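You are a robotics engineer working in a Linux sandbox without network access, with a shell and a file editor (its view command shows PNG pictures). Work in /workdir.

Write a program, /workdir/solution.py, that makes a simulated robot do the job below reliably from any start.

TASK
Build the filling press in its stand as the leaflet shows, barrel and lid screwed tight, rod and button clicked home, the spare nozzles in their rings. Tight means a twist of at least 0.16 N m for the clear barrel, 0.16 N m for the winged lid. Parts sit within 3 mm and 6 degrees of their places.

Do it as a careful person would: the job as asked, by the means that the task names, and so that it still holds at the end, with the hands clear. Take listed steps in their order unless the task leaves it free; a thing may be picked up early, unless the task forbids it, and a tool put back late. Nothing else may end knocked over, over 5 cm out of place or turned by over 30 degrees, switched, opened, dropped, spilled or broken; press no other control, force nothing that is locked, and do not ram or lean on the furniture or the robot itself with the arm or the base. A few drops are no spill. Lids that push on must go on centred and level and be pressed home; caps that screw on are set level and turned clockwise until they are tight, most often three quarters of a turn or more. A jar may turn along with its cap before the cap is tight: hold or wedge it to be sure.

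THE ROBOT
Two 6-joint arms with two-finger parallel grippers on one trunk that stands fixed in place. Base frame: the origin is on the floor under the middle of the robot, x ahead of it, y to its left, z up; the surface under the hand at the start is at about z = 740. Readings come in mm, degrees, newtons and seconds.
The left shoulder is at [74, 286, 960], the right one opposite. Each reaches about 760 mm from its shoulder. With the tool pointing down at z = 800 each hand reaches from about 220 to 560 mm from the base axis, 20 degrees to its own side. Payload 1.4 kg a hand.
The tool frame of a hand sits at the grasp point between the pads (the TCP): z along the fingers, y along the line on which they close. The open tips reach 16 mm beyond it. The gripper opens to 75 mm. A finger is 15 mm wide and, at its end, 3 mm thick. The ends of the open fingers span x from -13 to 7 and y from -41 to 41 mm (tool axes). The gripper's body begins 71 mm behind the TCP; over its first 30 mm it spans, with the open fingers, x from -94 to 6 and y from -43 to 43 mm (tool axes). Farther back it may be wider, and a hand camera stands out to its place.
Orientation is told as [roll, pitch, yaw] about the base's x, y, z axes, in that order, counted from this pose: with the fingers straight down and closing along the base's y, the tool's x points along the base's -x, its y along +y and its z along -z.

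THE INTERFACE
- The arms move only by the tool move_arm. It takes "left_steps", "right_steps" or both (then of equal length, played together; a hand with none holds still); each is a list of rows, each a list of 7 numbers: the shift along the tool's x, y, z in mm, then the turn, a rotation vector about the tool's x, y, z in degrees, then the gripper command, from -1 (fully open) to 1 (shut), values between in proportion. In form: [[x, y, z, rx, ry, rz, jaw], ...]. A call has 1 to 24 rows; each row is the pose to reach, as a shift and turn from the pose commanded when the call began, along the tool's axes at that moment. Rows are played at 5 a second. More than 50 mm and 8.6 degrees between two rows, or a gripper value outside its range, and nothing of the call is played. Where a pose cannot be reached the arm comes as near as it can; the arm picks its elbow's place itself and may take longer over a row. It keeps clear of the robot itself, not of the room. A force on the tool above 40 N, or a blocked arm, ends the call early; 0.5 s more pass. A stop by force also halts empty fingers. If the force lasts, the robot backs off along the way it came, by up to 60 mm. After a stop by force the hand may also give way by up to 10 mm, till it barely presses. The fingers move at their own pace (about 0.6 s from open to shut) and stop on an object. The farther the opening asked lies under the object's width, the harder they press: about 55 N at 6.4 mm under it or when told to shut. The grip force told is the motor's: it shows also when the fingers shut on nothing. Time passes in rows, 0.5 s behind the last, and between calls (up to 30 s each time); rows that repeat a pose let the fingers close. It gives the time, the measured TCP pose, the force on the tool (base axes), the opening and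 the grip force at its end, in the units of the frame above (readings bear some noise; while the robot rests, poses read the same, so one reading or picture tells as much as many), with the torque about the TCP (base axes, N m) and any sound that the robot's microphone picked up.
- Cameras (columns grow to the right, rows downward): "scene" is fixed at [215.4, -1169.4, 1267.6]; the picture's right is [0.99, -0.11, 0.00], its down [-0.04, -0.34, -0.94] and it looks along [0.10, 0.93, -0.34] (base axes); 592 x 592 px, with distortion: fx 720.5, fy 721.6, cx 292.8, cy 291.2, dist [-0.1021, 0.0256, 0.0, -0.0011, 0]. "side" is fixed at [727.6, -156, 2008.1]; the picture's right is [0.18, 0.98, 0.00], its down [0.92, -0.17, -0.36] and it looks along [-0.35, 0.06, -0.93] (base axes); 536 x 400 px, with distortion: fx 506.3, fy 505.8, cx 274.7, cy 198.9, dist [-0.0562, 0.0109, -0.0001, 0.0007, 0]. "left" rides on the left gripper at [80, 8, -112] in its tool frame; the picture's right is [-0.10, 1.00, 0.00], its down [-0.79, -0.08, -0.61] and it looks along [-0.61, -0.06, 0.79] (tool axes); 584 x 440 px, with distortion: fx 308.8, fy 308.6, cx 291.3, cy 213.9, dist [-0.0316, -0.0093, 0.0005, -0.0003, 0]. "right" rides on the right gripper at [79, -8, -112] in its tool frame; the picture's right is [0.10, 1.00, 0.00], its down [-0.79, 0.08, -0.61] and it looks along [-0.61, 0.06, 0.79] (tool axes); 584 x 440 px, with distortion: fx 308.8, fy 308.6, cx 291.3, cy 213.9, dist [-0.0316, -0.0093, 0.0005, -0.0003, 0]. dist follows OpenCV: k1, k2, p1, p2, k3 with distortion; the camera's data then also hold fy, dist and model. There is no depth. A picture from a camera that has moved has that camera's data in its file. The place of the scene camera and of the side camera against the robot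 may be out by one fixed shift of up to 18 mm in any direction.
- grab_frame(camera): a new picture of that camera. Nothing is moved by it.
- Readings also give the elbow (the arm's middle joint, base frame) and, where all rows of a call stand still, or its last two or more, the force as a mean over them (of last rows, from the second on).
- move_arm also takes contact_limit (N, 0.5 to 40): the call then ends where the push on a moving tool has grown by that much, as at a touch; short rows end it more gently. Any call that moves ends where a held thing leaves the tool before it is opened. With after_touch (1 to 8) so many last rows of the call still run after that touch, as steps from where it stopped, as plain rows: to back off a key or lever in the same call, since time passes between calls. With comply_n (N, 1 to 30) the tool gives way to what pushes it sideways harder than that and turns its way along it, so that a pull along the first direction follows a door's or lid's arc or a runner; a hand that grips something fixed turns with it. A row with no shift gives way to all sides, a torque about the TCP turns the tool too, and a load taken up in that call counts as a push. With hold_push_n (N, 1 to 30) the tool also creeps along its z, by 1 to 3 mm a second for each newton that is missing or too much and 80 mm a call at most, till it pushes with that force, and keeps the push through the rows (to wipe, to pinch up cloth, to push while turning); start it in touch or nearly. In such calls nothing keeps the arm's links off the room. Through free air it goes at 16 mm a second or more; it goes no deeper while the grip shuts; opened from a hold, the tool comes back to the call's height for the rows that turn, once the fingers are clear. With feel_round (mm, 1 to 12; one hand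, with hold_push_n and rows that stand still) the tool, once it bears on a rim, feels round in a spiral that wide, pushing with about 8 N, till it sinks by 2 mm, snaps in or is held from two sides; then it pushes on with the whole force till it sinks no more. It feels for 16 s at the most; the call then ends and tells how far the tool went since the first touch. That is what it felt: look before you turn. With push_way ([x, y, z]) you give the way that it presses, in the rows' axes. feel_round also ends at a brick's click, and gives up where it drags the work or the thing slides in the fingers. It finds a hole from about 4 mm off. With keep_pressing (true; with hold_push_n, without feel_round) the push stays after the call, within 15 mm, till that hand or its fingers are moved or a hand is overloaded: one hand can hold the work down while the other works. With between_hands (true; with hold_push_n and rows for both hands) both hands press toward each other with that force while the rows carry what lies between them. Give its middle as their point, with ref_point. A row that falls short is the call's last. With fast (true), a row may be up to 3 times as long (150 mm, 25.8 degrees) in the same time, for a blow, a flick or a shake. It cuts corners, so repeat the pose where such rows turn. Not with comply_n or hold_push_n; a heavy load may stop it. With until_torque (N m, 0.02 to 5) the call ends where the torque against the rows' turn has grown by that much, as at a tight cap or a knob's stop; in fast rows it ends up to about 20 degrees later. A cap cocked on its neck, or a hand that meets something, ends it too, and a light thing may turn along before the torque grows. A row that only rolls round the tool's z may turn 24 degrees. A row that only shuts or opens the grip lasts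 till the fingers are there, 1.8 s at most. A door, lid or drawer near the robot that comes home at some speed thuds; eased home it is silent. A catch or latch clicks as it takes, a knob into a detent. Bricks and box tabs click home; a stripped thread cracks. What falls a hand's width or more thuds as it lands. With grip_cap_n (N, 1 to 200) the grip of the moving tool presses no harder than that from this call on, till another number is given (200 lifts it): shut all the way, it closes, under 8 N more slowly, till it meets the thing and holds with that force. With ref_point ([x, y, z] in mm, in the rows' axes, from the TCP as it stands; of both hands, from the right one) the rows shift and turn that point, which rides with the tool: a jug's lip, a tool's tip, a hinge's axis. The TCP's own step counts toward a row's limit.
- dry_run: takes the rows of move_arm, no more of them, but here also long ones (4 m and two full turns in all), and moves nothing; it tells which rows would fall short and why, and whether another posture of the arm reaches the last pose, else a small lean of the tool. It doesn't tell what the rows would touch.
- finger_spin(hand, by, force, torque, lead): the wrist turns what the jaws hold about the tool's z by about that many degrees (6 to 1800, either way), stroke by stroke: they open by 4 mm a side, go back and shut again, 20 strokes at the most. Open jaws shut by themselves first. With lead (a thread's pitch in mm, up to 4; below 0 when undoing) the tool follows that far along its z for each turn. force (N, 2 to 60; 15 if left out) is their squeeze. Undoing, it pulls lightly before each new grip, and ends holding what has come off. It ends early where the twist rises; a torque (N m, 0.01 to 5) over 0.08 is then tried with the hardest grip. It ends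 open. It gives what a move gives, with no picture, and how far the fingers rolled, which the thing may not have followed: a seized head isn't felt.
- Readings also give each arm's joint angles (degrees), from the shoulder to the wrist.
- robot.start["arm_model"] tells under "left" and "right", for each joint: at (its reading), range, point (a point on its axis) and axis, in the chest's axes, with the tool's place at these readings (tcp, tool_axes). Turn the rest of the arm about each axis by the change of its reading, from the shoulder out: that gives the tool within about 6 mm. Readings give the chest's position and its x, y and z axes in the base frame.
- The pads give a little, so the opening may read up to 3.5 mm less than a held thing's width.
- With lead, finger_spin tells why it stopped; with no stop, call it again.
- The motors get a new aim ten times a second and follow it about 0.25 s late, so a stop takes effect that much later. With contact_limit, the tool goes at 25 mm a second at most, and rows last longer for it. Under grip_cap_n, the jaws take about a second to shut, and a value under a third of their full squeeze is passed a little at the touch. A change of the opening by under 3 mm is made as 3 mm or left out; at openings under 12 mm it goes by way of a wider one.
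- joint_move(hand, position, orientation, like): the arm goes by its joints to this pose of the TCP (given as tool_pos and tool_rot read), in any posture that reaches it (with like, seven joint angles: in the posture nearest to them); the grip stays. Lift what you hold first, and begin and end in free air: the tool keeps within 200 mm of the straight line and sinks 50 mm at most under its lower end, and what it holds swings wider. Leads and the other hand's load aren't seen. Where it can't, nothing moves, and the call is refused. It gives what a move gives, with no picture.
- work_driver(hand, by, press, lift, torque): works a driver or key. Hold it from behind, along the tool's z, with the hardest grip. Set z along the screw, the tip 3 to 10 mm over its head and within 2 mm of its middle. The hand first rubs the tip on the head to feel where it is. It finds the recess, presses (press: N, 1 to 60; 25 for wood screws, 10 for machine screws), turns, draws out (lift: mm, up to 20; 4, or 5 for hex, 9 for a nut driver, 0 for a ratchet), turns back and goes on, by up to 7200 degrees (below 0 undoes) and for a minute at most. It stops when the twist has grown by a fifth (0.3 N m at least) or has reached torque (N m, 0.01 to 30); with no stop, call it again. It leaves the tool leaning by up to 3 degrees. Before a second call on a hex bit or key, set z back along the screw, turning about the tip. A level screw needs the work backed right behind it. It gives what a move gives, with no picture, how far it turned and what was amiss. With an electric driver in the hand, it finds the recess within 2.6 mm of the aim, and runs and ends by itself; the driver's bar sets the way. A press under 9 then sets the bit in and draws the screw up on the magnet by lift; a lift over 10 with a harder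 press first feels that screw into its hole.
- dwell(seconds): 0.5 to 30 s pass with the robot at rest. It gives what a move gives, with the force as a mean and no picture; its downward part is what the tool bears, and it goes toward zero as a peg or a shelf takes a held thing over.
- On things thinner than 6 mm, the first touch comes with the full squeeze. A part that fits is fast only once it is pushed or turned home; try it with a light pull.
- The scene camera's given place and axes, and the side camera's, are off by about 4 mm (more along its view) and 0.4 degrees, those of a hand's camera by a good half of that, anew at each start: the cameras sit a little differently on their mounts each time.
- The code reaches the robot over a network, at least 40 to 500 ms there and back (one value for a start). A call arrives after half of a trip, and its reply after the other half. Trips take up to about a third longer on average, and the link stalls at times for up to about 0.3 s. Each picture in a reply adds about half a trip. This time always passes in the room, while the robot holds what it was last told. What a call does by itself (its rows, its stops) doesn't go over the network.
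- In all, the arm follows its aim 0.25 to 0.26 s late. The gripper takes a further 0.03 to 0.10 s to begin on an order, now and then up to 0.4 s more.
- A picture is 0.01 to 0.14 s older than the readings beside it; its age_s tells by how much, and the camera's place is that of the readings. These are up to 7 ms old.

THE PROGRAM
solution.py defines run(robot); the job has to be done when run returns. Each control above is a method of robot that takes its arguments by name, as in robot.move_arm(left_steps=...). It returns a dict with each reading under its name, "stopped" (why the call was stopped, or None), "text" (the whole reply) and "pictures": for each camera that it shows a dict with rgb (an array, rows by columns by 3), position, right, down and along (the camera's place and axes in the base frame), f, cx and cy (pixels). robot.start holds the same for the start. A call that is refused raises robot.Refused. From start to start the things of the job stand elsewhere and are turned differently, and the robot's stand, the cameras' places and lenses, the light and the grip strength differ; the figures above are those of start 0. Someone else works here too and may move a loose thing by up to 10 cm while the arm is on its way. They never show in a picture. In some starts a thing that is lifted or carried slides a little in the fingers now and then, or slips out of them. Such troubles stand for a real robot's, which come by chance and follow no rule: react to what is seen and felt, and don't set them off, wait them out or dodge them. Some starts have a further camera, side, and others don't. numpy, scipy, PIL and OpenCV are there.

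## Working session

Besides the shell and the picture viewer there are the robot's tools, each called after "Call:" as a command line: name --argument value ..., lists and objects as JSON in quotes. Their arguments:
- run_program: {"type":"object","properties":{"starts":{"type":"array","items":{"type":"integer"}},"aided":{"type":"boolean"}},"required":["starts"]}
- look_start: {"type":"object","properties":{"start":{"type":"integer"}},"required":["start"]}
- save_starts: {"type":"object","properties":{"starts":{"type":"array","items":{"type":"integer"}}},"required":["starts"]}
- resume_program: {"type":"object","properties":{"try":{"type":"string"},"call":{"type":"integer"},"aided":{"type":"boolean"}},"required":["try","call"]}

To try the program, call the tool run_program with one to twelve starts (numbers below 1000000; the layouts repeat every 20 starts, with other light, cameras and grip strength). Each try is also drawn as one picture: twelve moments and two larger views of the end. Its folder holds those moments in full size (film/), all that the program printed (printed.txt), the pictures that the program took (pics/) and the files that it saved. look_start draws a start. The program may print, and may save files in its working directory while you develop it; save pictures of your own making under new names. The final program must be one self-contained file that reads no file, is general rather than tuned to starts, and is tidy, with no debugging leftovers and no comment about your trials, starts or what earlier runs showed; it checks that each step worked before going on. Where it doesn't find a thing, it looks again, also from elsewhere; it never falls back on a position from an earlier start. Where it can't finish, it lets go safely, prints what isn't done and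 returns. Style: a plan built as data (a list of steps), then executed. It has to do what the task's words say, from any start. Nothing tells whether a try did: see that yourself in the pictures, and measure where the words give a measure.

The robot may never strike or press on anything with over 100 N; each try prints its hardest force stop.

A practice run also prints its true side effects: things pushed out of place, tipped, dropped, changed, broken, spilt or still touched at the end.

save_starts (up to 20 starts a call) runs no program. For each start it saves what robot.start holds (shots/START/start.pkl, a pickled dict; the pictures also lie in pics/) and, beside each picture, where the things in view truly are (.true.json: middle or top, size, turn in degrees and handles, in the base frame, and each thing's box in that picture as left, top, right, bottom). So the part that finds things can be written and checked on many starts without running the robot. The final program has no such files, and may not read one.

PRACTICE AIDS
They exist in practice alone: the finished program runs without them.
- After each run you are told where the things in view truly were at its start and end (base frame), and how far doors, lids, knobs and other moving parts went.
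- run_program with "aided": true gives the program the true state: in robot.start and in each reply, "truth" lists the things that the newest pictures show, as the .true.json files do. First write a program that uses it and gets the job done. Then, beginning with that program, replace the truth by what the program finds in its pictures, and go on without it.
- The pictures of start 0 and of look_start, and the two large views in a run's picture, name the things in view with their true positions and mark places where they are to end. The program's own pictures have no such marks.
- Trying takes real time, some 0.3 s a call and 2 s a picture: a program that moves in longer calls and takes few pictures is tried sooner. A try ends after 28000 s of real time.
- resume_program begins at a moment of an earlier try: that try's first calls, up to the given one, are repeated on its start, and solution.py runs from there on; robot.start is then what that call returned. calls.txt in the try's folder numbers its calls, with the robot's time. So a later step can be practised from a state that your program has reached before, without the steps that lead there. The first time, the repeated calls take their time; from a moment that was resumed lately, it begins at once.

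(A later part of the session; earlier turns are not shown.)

Call:
run_program --starts '[0,3,5,6]' --aided true

```text
start 0: the program ran to its end; ended at 1498 s after 897 calls; force stops 2, the hardest at 46 N; side effects: none; picture: runs/029_start0/film.png
truly, at the start (base frame, mm): press stand middle [446.0, -48.0, 765.0], turned 84.0 degrees; nozzle ring middle [353.0, -226.0, 747.0], turned -128.0 degrees; pink nozzle middle [250.0, 192.0, 759.0], turned -4.0 degrees; yellow nozzle middle [358.0, 189.0, 759.0], turned 24.0 degrees; green nozzle middle [426.0, 105.0, 759.0], turned -93.0 degrees; piston middle [510.0, -185.0, 751.0], turned -85.0 degrees; clear barrel middle [517.0, -280.0, 760.0], turned -174.0 degrees; plunger rod middle [227.0, -50.0, 798.0], turned -103.0 degrees; winged lid middle [230.0, -279.0, 751.0], turned 124.0 degrees; thumb button middle [329.0, -7.0, 752.0], turned 128.0 degrees; drying block middle [242.0, 14.0, 756.0], turned -103.0 degrees; green felt pen middle [347.0, 364.0, 758.0], turned -90.0 degrees; leaflet middle [689.0, 11.0, 873.0], turned -76.0 degrees; pen rest middle [347.0, 359.0, 749.0], turned -90.0 degrees; thumb nut middle [422.0, 370.0, 747.0], turned -90.0 degrees; crank handle middle [247.0, 410.0, 756.0], turned -90.0 degrees
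truly, at the end (base frame, mm): press stand middle [446.0, -48.0, 765.0], turned 84.0 degrees; nozzle ring middle [235.0, -286.0, 766.0], turned -73.0 degrees; pink nozzle middle [452.0, 13.0, 779.0], turned 121.0 degrees; yellow nozzle middle [226.0, -289.0, 763.0], turned -56.0 degrees; green nozzle middle [447.0, -30.0, 779.0], turned -123.0 degrees; piston middle [510.0, -185.0, 751.0], turned -85.0 degrees; clear barrel middle [281.0, -266.0, 775.0], turned 108.0 degrees; plunger rod middle [227.0, -50.0, 798.0], turned -103.0 degrees; winged lid middle [332.0, -243.0, 785.0], turned -112.0 degrees; thumb button middle [329.0, -7.0, 752.0], turned 128.0 degrees; crank handle middle [247.0, 410.0, 756.0], turned -90.0 degrees; rubber chuck middle [247.0, 475.0, 750.0], turned -90.0 degrees; small wheel middle [327.0, 475.0, 754.0], turned -90.0 degrees; green felt pen middle [347.0, 364.0, 758.0], turned -90.0 degrees; drive wheel middle [302.0, 570.0, 753.0], turned -90.0 degrees; pen rest middle [347.0, 359.0, 749.0], turned -90.0 degrees
lid: the right arm did not get there: stopped in row 12 (right hand): the force on the tool passed its limit at 40 N (the readings are from after the stop); the commanded pose is now the measured one
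lid: the right arm did not get there: stopped in row 6 (right hand): the force on the tool passed its limit at 46 N (the readings are from after the stop); the commanded pose is now the measured one
barrel: the stand is nowhere to be seen
barrel: the stand is nowhere to be seen
barrel: the stand is nowhere to be seen
barrel: the stand is nowhere to be seen
barrel: the stand is nowhere to be seen
barrel: the stand is nowhere to be seen
Stopped: the barrel could not be fitted. Not done: screw tight barrel, set in piston, click home rod, screw tight lid, click home button.
calls 897 real 920 cpu 256

start 3: the program ran to its end; ended at 1609 s after 906 calls; force stops 0; side effects: none; picture: runs/029_start3/film.png
truly, at the start (base frame, mm): press stand middle [516.0, 73.0, 765.0], turned -107.0 degrees; nozzle ring middle [451.0, -144.0, 747.0], turned -158.0 degrees; pink nozzle middle [272.0, -19.0, 759.0], turned -70.0 degrees; yellow nozzle middle [347.0, 10.0, 759.0], turned -174.0 degrees; green nozzle middle [298.0, -84.0, 759.0], turned -71.0 degrees; piston middle [479.0, -266.0, 751.0], turned -138.0 degrees; clear barrel middle [618.0, -199.0, 760.0], turned -172.0 degrees; plunger rod middle [337.0, 81.0, 798.0], turned -77.0 degrees; winged lid middle [312.0, -178.0, 751.0], turned 71.0 degrees; thumb button middle [455.0, 234.0, 752.0], turned -120.0 degrees; crank handle middle [297.0, 460.0, 756.0], turned -90.0 degrees; rubber chuck middle [297.0, 525.0, 750.0], turned -90.0 degrees; green felt pen middle [397.0, 414.0, 758.0], turned -90.0 degrees; pen rest middle [397.0, 409.0, 749.0], turned -90.0 degrees; small wheel middle [377.0, 525.0, 754.0], turned -90.0 degrees; thumb nut middle [472.0, 420.0, 747.0], turned -90.0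 degrees
truly, at the end (base frame, mm): press stand middle [516.0, 73.0, 765.0], turned -107.0 degrees; nozzle ring middle [368.0, -148.0, 747.0], turned 174.0 degrees; pink nozzle middle [499.0, 15.0, 779.0], turned -78.0 degrees; yellow nozzle middle [369.0, -148.0, 759.0], turned 156.0 degrees; green nozzle middle [511.0, 55.0, 779.0], turned -19.0 degrees; piston middle [479.0, -266.0, 751.0], turned -138.0 degrees; clear barrel middle [368.0, -148.0, 799.0], turned -20.0 degrees; plunger rod middle [337.0, 81.0, 798.0], turned -77.0 degrees; winged lid middle [368.0, -148.0, 856.0], turned 116.0 degrees; thumb button middle [455.0, 234.0, 752.0], turned -120.0 degrees; crank handle middle [297.0, 460.0, 756.0], turned -90.0 degrees; rubber chuck middle [297.0, 525.0, 750.0], turned -90.0 degrees; green felt pen middle [397.0, 414.0, 758.0], turned -90.0 degrees; small wheel middle [377.0, 525.0, 754.0], turned -90.0 degrees; pen rest middle [397.0, 409.0, 749.0], turned -90.0 degrees; drive wheel middle [352.0, 620.0, 753.0], turned -90.0 degrees
barrel: the stand is nowhere to be seen
barrel: the stand is nowhere to be seen
barrel: the stand is nowhere to be seen
barrel: the stand is nowhere to be seen
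barrel: the stand is nowhere to be seen
barrel: the stand is nowhere to be seen
Stopped: the barrel could not be fitted. Not done: screw tight barrel, set in piston, click home rod, screw tight lid, click home button.
calls 906 real 961 cpu 274

start 5: the program ran to its end; ended at 1685 s after 1003 calls; force stops 0; side effects: none; picture: runs/029_start5/film.png
truly, at the start (base frame, mm): press stand middle [577.0, -15.0, 765.0], turned -90.0 degrees; nozzle ring middle [472.0, 74.0, 747.0], turned 149.0 degrees; pink nozzle middle [608.0, 182.0, 759.0], turned 43.0 degrees; yellow nozzle middle [517.0, 266.0, 759.0], turned 42.0 degrees; green nozzle middle [313.0, 134.0, 759.0], turned 20.0 degrees; piston middle [502.0, -185.0, 751.0], turned 2.0 degrees; clear barrel middle [363.0, 4.0, 760.0], turned -10.0 degrees; plunger rod middle [393.0, 89.0, 798.0], turned -82.0 degrees; winged lid middle [385.0, -105.0, 751.0], turned -174.0 degrees; thumb button middle [673.0, -97.0, 752.0], turned -4.0 degrees; drying block middle [383.0, 154.0, 756.0], turned -82.0 degrees; green felt pen middle [447.0, 414.0, 758.0], turned -90.0 degrees; crank handle middle [347.0, 460.0, 756.0], turned -90.0 degrees; pen rest middle [447.0, 409.0, 749.0], turned -90.0 degrees; thumb nut middle [522.0, 420.0, 747.0], turned -90.0 degrees; rubber chuck middle [347.0, 525.0, 750.0], turned -90.0 degrees
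truly, at the end (base frame, mm): press stand middle [577.0, -15.0, 765.0], turned -90.0 degrees; nozzle ring middle [457.0, -178.0, 765.0], turned -148.0 degrees; pink nozzle middle [576.0, -77.0, 779.0], turned -5.0 degrees; yellow nozzle middle [460.0, -183.0, 765.0], turned 30.0 degrees; green nozzle middle [577.0, -34.0, 779.0], turned -3.0 degrees; piston middle [502.0, -185.0, 751.0], turned 2.0 degrees; clear barrel middle [428.0, -135.0, 763.0], turned -143.0 degrees; plunger rod middle [393.0, 89.0, 798.0], turned -82.0 degrees; winged lid middle [356.0, -31.0, 751.0], turned 147.0 degrees; thumb button middle [673.0, -97.0, 752.0], turned -4.0 degrees; crank handle middle [347.0, 460.0, 756.0], turned -90.0 degrees; rubber chuck middle [347.0, 525.0, 750.0], turned -90.0 degrees; green felt pen middle [447.0, 414.0, 758.0], turned -90.0 degrees; small wheel middle [427.0, 525.0, 754.0], turned -90.0 degrees; pen rest middle [447.0, 409.0, 749.0], turned -90.0 degrees; drive wheel middle [402.0, 620.0, 753.0], turned -90.0 degrees
barrel: the barrel is nowhere to be seen
barrel: the barrel is nowhere to be seen
barrel: the barrel is nowhere to be seen
barrel: the barrel is nowhere to be seen
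barrel: the barrel is nowhere to be seen
barrel: the barrel is nowhere to be seen
Stopped: the barrel could not be fitted. Not done: set in barrel, try thread lid, screw tight barrel, set in piston, click home rod, screw tight lid, click home button.
calls 1003 real 995 cpu 247

start 6: the program ran to its end; ended at 296 s after 170 calls; force stops 0; side effects: none; picture: runs/029_start6/film.png
truly, at the start (base frame, mm): press stand middle [531.0, 63.0, 765.0], turned -77.0 degrees; nozzle ring middle [416.0, 78.0, 747.0], turned -99.0 degrees; pink nozzle middle [412.0, -10.0, 759.0], turned 67.0 degrees; yellow nozzle middle [444.0, 228.0, 759.0], turned -115.0 degrees; green nozzle middle [390.0, 371.0, 759.0], turned -22.0 degrees; piston middle [642.0, 162.0, 751.0], turned 14.0 degrees; clear barrel middle [573.0, -102.0, 760.0], turned -17.0 degrees; plunger rod middle [383.0, 146.0, 798.0], turned -88.0 degrees; winged lid middle [393.0, -119.0, 751.0], turned -8.0 degrees; thumb button middle [453.0, 405.0, 752.0], turned 167.0 degrees; drying block middle [381.0, 212.0, 756.0], turned -88.0 degrees; green felt pen middle [447.0, 514.0, 758.0], turned -90.0 degrees; pen rest middle [447.0, 509.0, 749.0], turned -90.0 degrees; crank handle middle [347.0, 560.0, 756.0], turned -90.0 degrees; thumb nut middle [522.0, 520.0, 747.0], turned -90.0 degrees; purple pen holder middle [590.0, 515.0, 782.0], turned -90.0 degrees
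truly, at the end (base frame, mm): press stand middle [531.0, 63.0, 765.0], turned -77.0 degrees; nozzle ring middle [416.0, 78.0, 747.0], turned -99.0 degrees; pink nozzle middle [412.0, -10.0, 759.0], turned 67.0 degrees; yellow nozzle middle [444.0, 228.0, 759.0], turned -115.0 degrees; green nozzle middle [390.0, 371.0, 759.0], turned -22.0 degrees; piston middle [642.0, 162.0, 751.0], turned 14.0 degrees; clear barrel middle [573.0, -102.0, 760.0], turned -17.0 degrees; plunger rod middle [383.0, 146.0, 798.0], turned -88.0 degrees; winged lid middle [393.0, -119.0, 751.0], turned -8.0 degrees; thumb button middle [453.0, 405.0, 752.0], turned 167.0 degrees; crank handle middle [347.0, 560.0, 756.0], turned -90.0 degrees; green felt pen middle [447.0, 514.0, 758.0], turned -90.0 degrees; pen rest middle [447.0, 509.0, 749.0], turned -90.0 degrees; rubber chuck middle [347.0, 625.0, 750.0], turned -90.0 degrees; small wheel middle [427.0, 625.0, 754.0], turned -90.0 degrees; drying block middle [381.0, 212.0, 756.0], turned -88.0 degrees
Stopped: the barrel is nowhere to be seen. Not done: set in green nozzle, set in pink nozzle, set in ring, set in yellow nozzle, set in barrel, try thread lid, screw tight barrel, set in piston, click home rod, screw tight lid, click home button.
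calls 170 real 248 cpu 81
```

```bash
cd /workdir && ls && wc -l src/* && cat mk.sh lg.sh
```

```text
bak
dev.py
ed.py
kin.py
lay.py
lg.sh
lib0.py
lib1.py
lib2.py
log.txt
meas.py
mk.sh
montage.py
o1.txt
o2.txt
pics
runs
sfm.py
shots
showv.py
solution.py
src
start0
surv.py
t1.py
t10.py
t11.py
t12.py
t13.py
t14.py
t15.py
t16.py
t17.py
t18.py
t19.py
t2.py
t3.py
t4.py
t5.py
t6.py
t7.py
t8.py
t9.py
v
x_aided.py
x_e1.py
x_fric.py
x_job.py
x_resume.py
x_run.py
x_survey.py
  192 src/a_geometry.py
  177 src/b_shapes.py
  169 src/c_views.py
   83 src/d_parts.py
  196 src/e_calibration.py
  130 src/f_arm.py
  261 src/g_space.py
  103 src/h_find.py
  181 src/i_scene.py
  412 src/j_job.py
 1904 total
#!/bin/bash
cat /workdir/src/[a-y]_*.py "$@" > /workdir/solution.py
#!/bin/bash
# lg.sh run from to
awk -v a=$2 -v b=$3 '$1+0>=a && $1+0<=b' runs/$1/log.txt | sed -e 's/array//g' -e 's/  */ /g' -e 's/\[ /[/g' -e 's/ \]/]/g' -e 's/\.0\([],]\)/\1/g' | cut -c1-${4:-150}
```

```bash
cd /workdir && cat src/j_job.py
```

```text
# ---------------------------------------------------------------- the job

@dataclass
class Seat:
    """A part's place in the stand's frame, and heights counted from that place."""
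    x: float
    z: float
    above: float         # where the part is brought to first
    rims: tuple          # where it may catch on its way down
    rests: float         # where it comes to rest, or is let go if it drops
    drops: bool = False  # whether it falls the rest of the way
    cap: bool = False    # whether it goes over what is there, not into it
    gauge: bool = False  # whether it is first set on its rim, to feel how high that is


THREAD, THREAD_PITCH = 6.0, 3.0
SEATS = {"green nozzle": Seat(RING_XS["green nozzle"], 20, above=38, rims=(), rests=1, drops=True),
         "pink nozzle": Seat(RING_XS["pink nozzle"], 20, above=38, rims=(), rests=1, drops=True),
         "ring": Seat(POCKET_X, 44, above=32, rims=(6,), rests=0),
         "yellow nozzle": Seat(POCKET_X, 23, above=50, rims=(), rests=17, drops=True),
         "barrel": Seat(POCKET_X, 47, above=38, rims=(12,), rests=THREAD),
         "piston": Seat(POCKET_X, 61, above=106, rims=(86,), rests=77, drops=True),
         "rod": Seat(POCKET_X, 72.7, above=86, rims=(11,), rests=1.5),
         "lid": Seat(POCKET_X, 136, above=56, rims=(33, 23, 11), rests=THREAD, cap=True),
         "button": Seat(POCKET_X, 171, above=30, rims=(9.5,), rests=1.5, cap=True)}
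LID_ON_LOOSE_BARREL = Seat(POCKET_X, 136 + THREAD, above=42, rims=(11,), rests=THREAD, cap=True, gauge=True)

PLAN = [("set_in", "green nozzle"),
        ("set_in", "pink nozzle"),
        ("set_in", "ring"),
        ("set_in", "yellow nozzle"),
        ("set_in", "barrel"),
        ("try_thread", "lid"),
        ("screw_tight", "barrel"),
        ("set_in", "piston"),
        ("click_home", "rod"),
        ("screw_tight", "lid"),
        ("click_home", "button")]

ATTEMPTS = 6
LIGHT_PUSH, FIRM_PUSH = 3.0, 5.0
SEARCHES = ((3, 0.7, 0), (5, 1.2, 1.5), (3, 1.5, 4))  # lean, sideways force and radius of each round of feeling for a hole
CLICK_PUSHES = (6, 10, 14, 17, 20, 24)
RISING_TWIST, TIGHT_TWIST = 0.3, 0.5  # as the joints show them, with 0.1 to 0.25 of friction
LAST_TURN = 70.0                      # how far before the thread's end the firm grip takes over


class Job(Scene):
    """Takes the parts and fits them."""

    def __init__(self, robot):
        super().__init__(robot)
        self.to_do = list(PLAN)

    @property
    def holder(self):
        return next((arm for arm in self.arms.values() if arm.load), None)

    # ------------------------------------------------------------ taking and putting down

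    def reach_over(self, grasp):
        """Brings the open hand above the grasp and takes a picture."""
        grasp.arm.opening = min(grasp.hold.width + grasp.site.play, OPEN)
        self.travel(grasp.arm, (grasp.site.pose * grasp.pose).shifted(Z * grasp.site.rise))
        return grasp.arm.look()

    def close_on(self, thing, pose, grasp):
        arm, tool = grasp.arm, pose * grasp.pose
        arm.settle_at(tool.shifted(Z * 20), 3)
        arm.settle_at(tool, 1.3)
        if length(arm.tool.pos - tool.pos) > 4:
            raise Trouble(f"the fingers did not get round the {thing.name}")
        arm.grip(thing.force)
        log("  grip", tool.step_to(arm.tool), arm.width)
        held = arm.tool.inverse * pose
        off_centre = held(Z * grasp.pose(GRIP_POINT)[2])[1]
        arm.load, thing.pose = Load(thing, grasp.hold, held.shifted(-Y * off_centre)), None
        if not arm.holding:
            raise Trouble(f"the fingers missed the {thing.name}")

    def take(self, thing, goal):
        """Picks the part up and gives the site to carry it to: the goal, or a place for a new grasp."""
        for _ in range(5):
            carry = self.space.next_carry(thing, goal)
            if not carry:
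                raise Trouble(f"the {thing.name} lies where no hand can take it")
            grasp, destination = carry
            log("take", thing.name, grasp.arm.side, "tilt", round(bearing([abs(grasp.pose.axis[2]), grasp.pose.rot[2, 0] * -1])), grasp.hold.fingertips, grasp.hold.from_below, thing.pose.pos,
                "to goal" if destination is goal else ("relay", destination.pose.pos, upright(destination.pose)))
            thing.pose = grasp.site.pose
            pose = self.measure(thing, self.reach_over(grasp), turns=(-6, 0, 6))
            if not pose:
                self.locate(thing, thing.pose.pos)
            elif length(pose.pos - grasp.site.pose.pos) < 6:
                self.close_on(thing, pose, grasp)
                grasp.arm.move_to(grasp.arm.tool.shifted((pose.axis if upright(pose) else Z) * grasp.site.rise))
                self.measure_load(grasp.arm, grasp.arm.look())
                return destination
        raise Trouble(f"the {thing.name} is never where it was seen")

    def let_go(self, arm, site):
        load = arm.load
        load.thing.pose, arm.load = arm.tool * load.pose, None
        arm.open_to(load.hold.width + site.play)
        arm.move_to(arm.tool.shifted(Z * site.rise))

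    def put_down(self, arm, site=None):
        """Sets the load on the table, at the site if the hand can get there."""
        thing = arm.load.thing
        if not site or np.isinf(self.space.placing(arm, site)[1]):
            site = min(self.space.waysides(thing), key=lambda s: self.space.placing(arm, s)[1], default=None)
            if not site or np.isinf(self.space.placing(arm, site)[1]):
                raise Trouble(f"there is no place to put the {thing.name} down")
        self.travel(arm, self.space.placing(arm, site)[0].shifted(Z * 30))
        self.measure_load(arm, arm.look())
        tool = self.space.placing(arm, site)[0]
        arm.move_to(tool.shifted(Z * 6))
        arm.move_to(tool.shifted(-Z * 2), pace=4)
        log("  put down", tool.step_to(arm.tool))
        self.let_go(arm, site)
        thing.pose = settled(thing, thing.pose)

    def fetch(self, thing, goal):
        """Ends with the part in a hand, in a grasp that suits the goal."""
        for _ in range(6):
            destination = goal if self.holder else self.take(thing, goal)
            if destination is goal and self.suits(self.holder, goal):
                return self.holder
            self.put_down(self.holder, destination if destination is not goal else None)
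        raise Trouble(f"no grasp on the {thing.name} suits its seat")

    def suits(self, arm, goal):
        load = arm.load
        fingertips = load.pose.inverse([(-5, 0, 15), (7, 0, 15)])[:, 2].min()
        too_low = load.thing.stands_well and fingertips < load.hold.fingertips - 3
        return not too_low and np.isfinite(self.space.placing(arm, goal)[1])

    # ------------------------------------------------------------ bringing a part into its hole

    def site(self, thing, seat, height, rise):
        touching = [self.stand] + [other for other, place in self.seated.items() if place.pos[0] == seat.x]
        return Site(self.stand.pose * Pose([seat.x, 0, seat.z + height]), rise, tuple(touching), play=12,
                    lean_effort=3 if thing.shape is BARREL else 1.5, turn_step=60 if thing.shape is RING else 15)

    def entry(self, thing, seat):
        """The site at which the hand is lowest while it brings the part."""
        return self.site(thing, seat, seat.rests, seat.above - seat.rests)

    def note_seated(self, thing, height):
        """Notes that the part is in its hole, so far above its seat."""
        seat, pose = SEATS[thing.name], thing.pose or self.holder.tool * self.holder.load.pose
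        self.seated[thing] = self.brought[thing] = Pose([seat.x, 0, seat.z + height], turn_z(pose.yaw - self.stand.pose.yaw))
        thing.pose = thing.pose and self.stand.pose * self.seated[thing]

    def height(self, thing):
        return self.seated[thing].pos[2] - SEATS[thing.name].z

    def insert(self, thing, seat):
        """Brings the part into its hole, where the hand still holds it, and gives the height that it gets down to."""
        for offset in [(0, 0, 0), (0, 0, 0)] + [turn_z(a)[:, 0] * 1.8 for a in (0, 180, 90, 270)]:
            site = self.entry(thing, seat)
            arm = self.fetch(thing, site)
            tool = self.space.placing(arm, site)[0].shifted(Z * site.rise)
            if length(tool.step_to(arm.tool)) > 8:
                self.travel(arm, tool)
            view = arm.look()
            self.measure_load(arm, view)
            place = self.measure_stand(view) * Pose([seat.x, 0, seat.z])
            if not self.suits(arm, self.entry(thing, seat)):
                continue
            tools = [place * Pose(rot=turn_z(a)) * arm.load.pose.inverse for a in range(0, 360, site.turn_step)]
            tool = min(tools, key=lambda t: length(t.step_to(arm.tool)[3:])).shifted(offset)
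            height = self.lower(arm, seat, place, tool)
            if height is not None:
                return height
            arm.play([arm.q])
            arm.move_to(tool.shifted(Z * seat.above))
        raise Trouble(f"the {thing.name} does not go into its hole")

    def lower(self, arm, seat, place, tool):
        """Lowers the load past each rim; tool is the pose that has it seated. Gives the height it gets to, or None if it sticks."""
        def height():
            return (place.inverse * arm.loaded_tool() * arm.load.pose).pos[2]

        def touch(pose, rim):
            if height() > rim + 7:
                arm.settle_at(pose.shifted(Z * (rim + 5)))
            report(arm, place, "over")
            arm.move_to(pose.shifted(Z * (rim - 5)), pace=3)
            report(arm, place, "touch")

        arm.settle_at(tool.shifted(Z * (seat.above - 6)), 1.5)
        if seat.gauge:
            beside = tool.shifted(np.cross(tool.rot[:, 1], Z) * 10)
            touch(beside, seat.rims[0])
            tool, place = (pose.shifted(Z * (height() - seat.rims[0])) for pose in (tool, place))
            arm.move_to(beside.shifted(Z * (seat.rims[0] + 12)))
        for rim, below in zip(seat.rims, (*seat.rims[1:], seat.rests)):
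            touch(tool, rim)
            for search in (*SEARCHES, None):
                if height() < rim - min(3.5, (rim - below) / 2):
                    break
                if not search:
                    return None
                self.feel(arm, tool.shifted(Z * (rim - 2)), place(Z * (rim - 2)), seat.cap, *search)
                report(arm, place, "rocked")
            tool = tool.shifted((arm.loaded_tool().pos - tool.pos) * [1, 1, 0])
        if seat.drops:
            arm.settle_at(tool.shifted(Z * min(seat.rests + 12, height())))
            arm.move_to(tool.shifted(Z * seat.rests), pace=4)
        else:
            self.push(arm, LIGHT_PUSH)
        report(arm, place, "down")
        if seat.gauge and height() > seat.rests / 2:
            self.feel(arm, arm.loaded_tool(), place(Z * height()), seat.cap, 2, 0, 0)
            self.push(arm, FIRM_PUSH)
            report(arm, place, "shaken down")
        return height() if height() < seat.rests + 4.5 else None

    def feel(self, arm, tool, point, cap, lean, drag, radius):
        """Rocks the load round under a light push, drawing it the way that hooks its lowest edge behind the rim."""
        angles = np.arange(0, 541, 30)
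        aims = []
        for angle, share in zip(angles, np.minimum(1, np.minimum(angles, angles[-1] - angles) / 90)):
            way = turn_z(angle + (90 if cap else -90))[:, 0] * share
            rocked = tool.turned_about(point, rotation(turn_z(angle)[:, 0] * lean * share)).shifted(way * radius)
            aims.append(arm.pressing_aim(rocked, point, way * drag - Z * LIGHT_PUSH * min(1, (angle + 30) / 90)))
        arm.play(aims)

    def push(self, arm, force):
        """Presses the load straight down where it is."""
        part = arm.loaded_tool() * arm.load.pose
        tool = arm.loaded_tool().turned_about(part.pos, turn_onto(part.axis, Z))
        arm.play([arm.pressing_aim(tool, part.pos, -Z * force)] * 2)

    # ------------------------------------------------------------ parts that are in their holes

    def take_seated(self, thing, firm=False):
        """Grips a part that is in its hole, so that it can be turned."""
        for _ in range(3):
            site = replace(self.site(thing, SEATS[thing.name], 0, 40), pose=thing.pose)
            grasp = self.space.best_stroke(thing, site, firm)
            if not grasp:
                break
            log("  stroke", grasp.arm.side, round(angle_between(grasp.pose.axis, -Z)), grasp.hold.fingertips)
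            view = self.reach_over(grasp)
            if thing.shape is LID and self.measure(thing, view, 2.5, range(-45, 46, 5)):
                self.note_seated(thing, max(0.0, self.height(thing) + wrap(thing.pose.yaw - site.pose.yaw) * THREAD_PITCH / 360))
            stand = self.measure_stand(view)
            if abs(wrap(thing.pose.yaw - site.pose.yaw)) < 8:
                self.close_on(thing, stand * self.seated[thing], grasp)
                return grasp.arm
        raise Trouble(f"no hand can get at the {thing.name}")

    def release(self, thing):
        arm, seat = self.holder, SEATS[thing.name]
        if not seat.drops:
            arm.play([arm.q])
        self.let_go(arm, self.site(thing, seat, 0, 29 if thing.shape is PISTON else 40))
        self.note_seated(thing, self.height(thing))
        return arm

    def turn(self, arm):
        """Turns the seated load clockwise as far as the arm can, and tells whether it got tight."""
        thing, start, angle, twist, all_ = arm.load.thing, arm.loaded_tool(), 0.0, 0.0, []
        site, axis, height = self.site(thing, SEATS[thing.name], 0, 40), (start * arm.load.pose).pos, self.height(thing)
        while twist < TIGHT_TWIST and angle < 200:
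            nearly = height * 360 / THREAD_PITCH - angle < LAST_TURN
            if nearly and arm.load.hold.effort > 1 and angle > 0:
                break
            angles = angle + np.linspace(0, 6 if nearly or twist > RISING_TWIST else 20, 5)[1:]
            tools = [start.turned_about(axis, turn_z(-a)).shifted(-Z * a * THREAD_PITCH / 360) for a in angles]
            if np.isinf(self.space.efforts(arm, thing, arm.load.hold, stack(tools), site, spare=False)).any():
                break
            force = -Z * (FIRM_PUSH if nearly else LIGHT_PUSH)
            arm.play([arm.pressing_aim(tool, axis, force) for tool in tools])
            angle, twist = angles[-1], -arm.exerted(axis, force)[5]
            self.note_seated(thing, max(0.0, height - angle * THREAD_PITCH / 360))
            all_.append(twist)
        log("  turned", angle, "of", round(height * 120), np.array(all_))
        return twist >= TIGHT_TWIST

    def shown_seated(self, thing, view):
        expected = self.measure_stand(view, without=thing) * self.seated[thing]
        fit = search_shape(thing.shape, [expected], view, (1, 1, 1, 1, 1, 10), blockers=self.blockers(thing, expected))
        log("  check", thing.name, round(fit.match, 2), fit.count, expected.step_to(fit.pose), view=view, items=[(thing.shape, fit.pose)])
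        return fit.match > 0.55 and fit.count > 25 and length(fit.pose.pos - expected.pos) < 4 and angle_between(fit.pose.axis, Z) < 6

    def check(self, thing, arm):
        """Makes sure that the part is in its hole, if need be from other sides."""
        if self.shown_seated(thing, arm.look()):
            return
        for view in best_views(thing.pose.pos, self.overview, 3):
            if any(self.shown_seated(thing, v) for v in self.look_from([(view.side, self.calibration.tool(view.side, view.q))])):
                return
        del self.seated[thing]
        self.locate(thing, thing.pose.pos)
        raise Trouble(f"the {thing.name} was not in its seat")

    # ------------------------------------------------------------ the steps of the plan

    def bring(self, thing):
        if thing not in self.seated:
            seat = SEATS[thing.name]
            self.insert(thing, seat)
            self.note_seated(thing, 0.0 if seat.drops else seat.rests)

    def set_in(self, thing):
        self.bring(thing)
        self.check(thing, self.release(thing) if self.holder else min(self.arms.values(), key=lambda arm: arm.parked))

    def try_thread(self, lid):
        """The barrel's ends look alike, but the lid's thread takes on only one: on the other the lid sinks right down."""
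        barrel = self.things["barrel"]
        if not barrel.top_known:
            takes = self.insert(lid, LID_ON_LOOSE_BARREL) > THREAD / 2
            log("  thread takes", takes, SPY.tr("barrel"))
            arm = self.holder
            arm.play([arm.q])
            arm.move_to(arm.tool.moved([0, 0, 3, 0, 0, 10]), pace=3)
            arm.move_to(arm.tool.shifted(Z * 35), pace=6)
            barrel.top_known = True
            if not takes:
                del self.seated[barrel]
                barrel.pose = end_for_end(BARREL, barrel.pose)
                self.to_do[1:1] = [("set_in", "barrel"), ("try_thread", "lid")]
        if self.holder:
            self.put_down(self.holder)

    def screw_tight(self, thing):
        self.bring(thing)
        for _ in range(30):
            tight = self.turn(self.holder or self.take_seated(thing, self.height(thing) * 360 / THREAD_PITCH < LAST_TURN + 10))
            arm = self.release(thing)
            if tight:
                self.note_seated(thing, 0.0)
                return self.check(thing, arm)
        raise Trouble(f"the {thing.name} does not get tight")

    def click_home(self, thing):
        self.bring(thing)
        arm = self.holder or self.take_seated(thing)
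        for force in CLICK_PUSHES:
            if not arm.clicked:
                self.push(arm, force)
                report(arm, self.stand.pose * self.seated[thing], f"{force} N")
        self.push(arm, LIGHT_PUSH)
        if not arm.clicked:
            raise Trouble(f"the {thing.name} does not click")
        self.note_seated(thing, 0.0)
        self.check(thing, self.release(thing))

    def recover(self):
        """Gets the hands into free air, and finds a part again that got away."""
        lost = None
        for arm in self.arms.values():
            if arm.parked and not arm.load:
                continue
            arm.play([arm.q] * 2)
            if arm.load and arm.load.thing in self.seated:
                self.release(arm.load.thing)
            elif arm.load and not arm.holding:
                lost, arm.load.thing.pose, arm.load = arm.load.thing, arm.tool * arm.load.pose, None
            if not arm.load:
                arm.open_to(arm.width + 12)
            tools = [arm.tool.shifted(Z * up) for up in (50, 30, 15, 0)]
            arm.move_to(next((t for t in tools if joint_margins(arm.reading_for(t)).min() > 1), arm.tool))
            arm.take_aim()
        if lost:
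            self.locate(lost, lost.pose.pos)

    def carry_out(self, action, name):
        for arm in self.arms.values():
            arm.heard = ""
        for attempt in range(ATTEMPTS):
            try:
                if attempt:
                    self.recover()
                return getattr(self, action)(self.things[name])
            except Trouble as trouble:
                print(f"{name}: {trouble}")
                log("TROUBLE", trouble)
        raise Trouble(f"the {name} could not be fitted")

    def work(self):
        while self.to_do:
            log("=====", *self.to_do[0])
            self.carry_out(*self.to_do[0])
            log("truth", SPY.tr(self.to_do[0][1]))
            self.to_do.pop(0)

    def stand_clear(self):
        if self.holder and self.holder.load.thing in self.seated:
            self.release(self.holder.load.thing)
        elif self.holder:
            self.put_down(self.holder)
        for arm in self.arms.values():
            self.park(arm)


def run(robot):
    job = Job(robot)
    try:
        job.survey()
        job.work()
        print("The filling press is built.")
    except (Trouble, robot.Refused) as trouble:
        print(f"Stopped: {trouble}. Not done: {', '.join(' '.join(step).replace('_', ' ') for step in job.to_do)}.")
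    try:
        job.stand_clear()
    except (Trouble, robot.Refused) as trouble:
        print(f"The hands could not be drawn back: {trouble}.")
```

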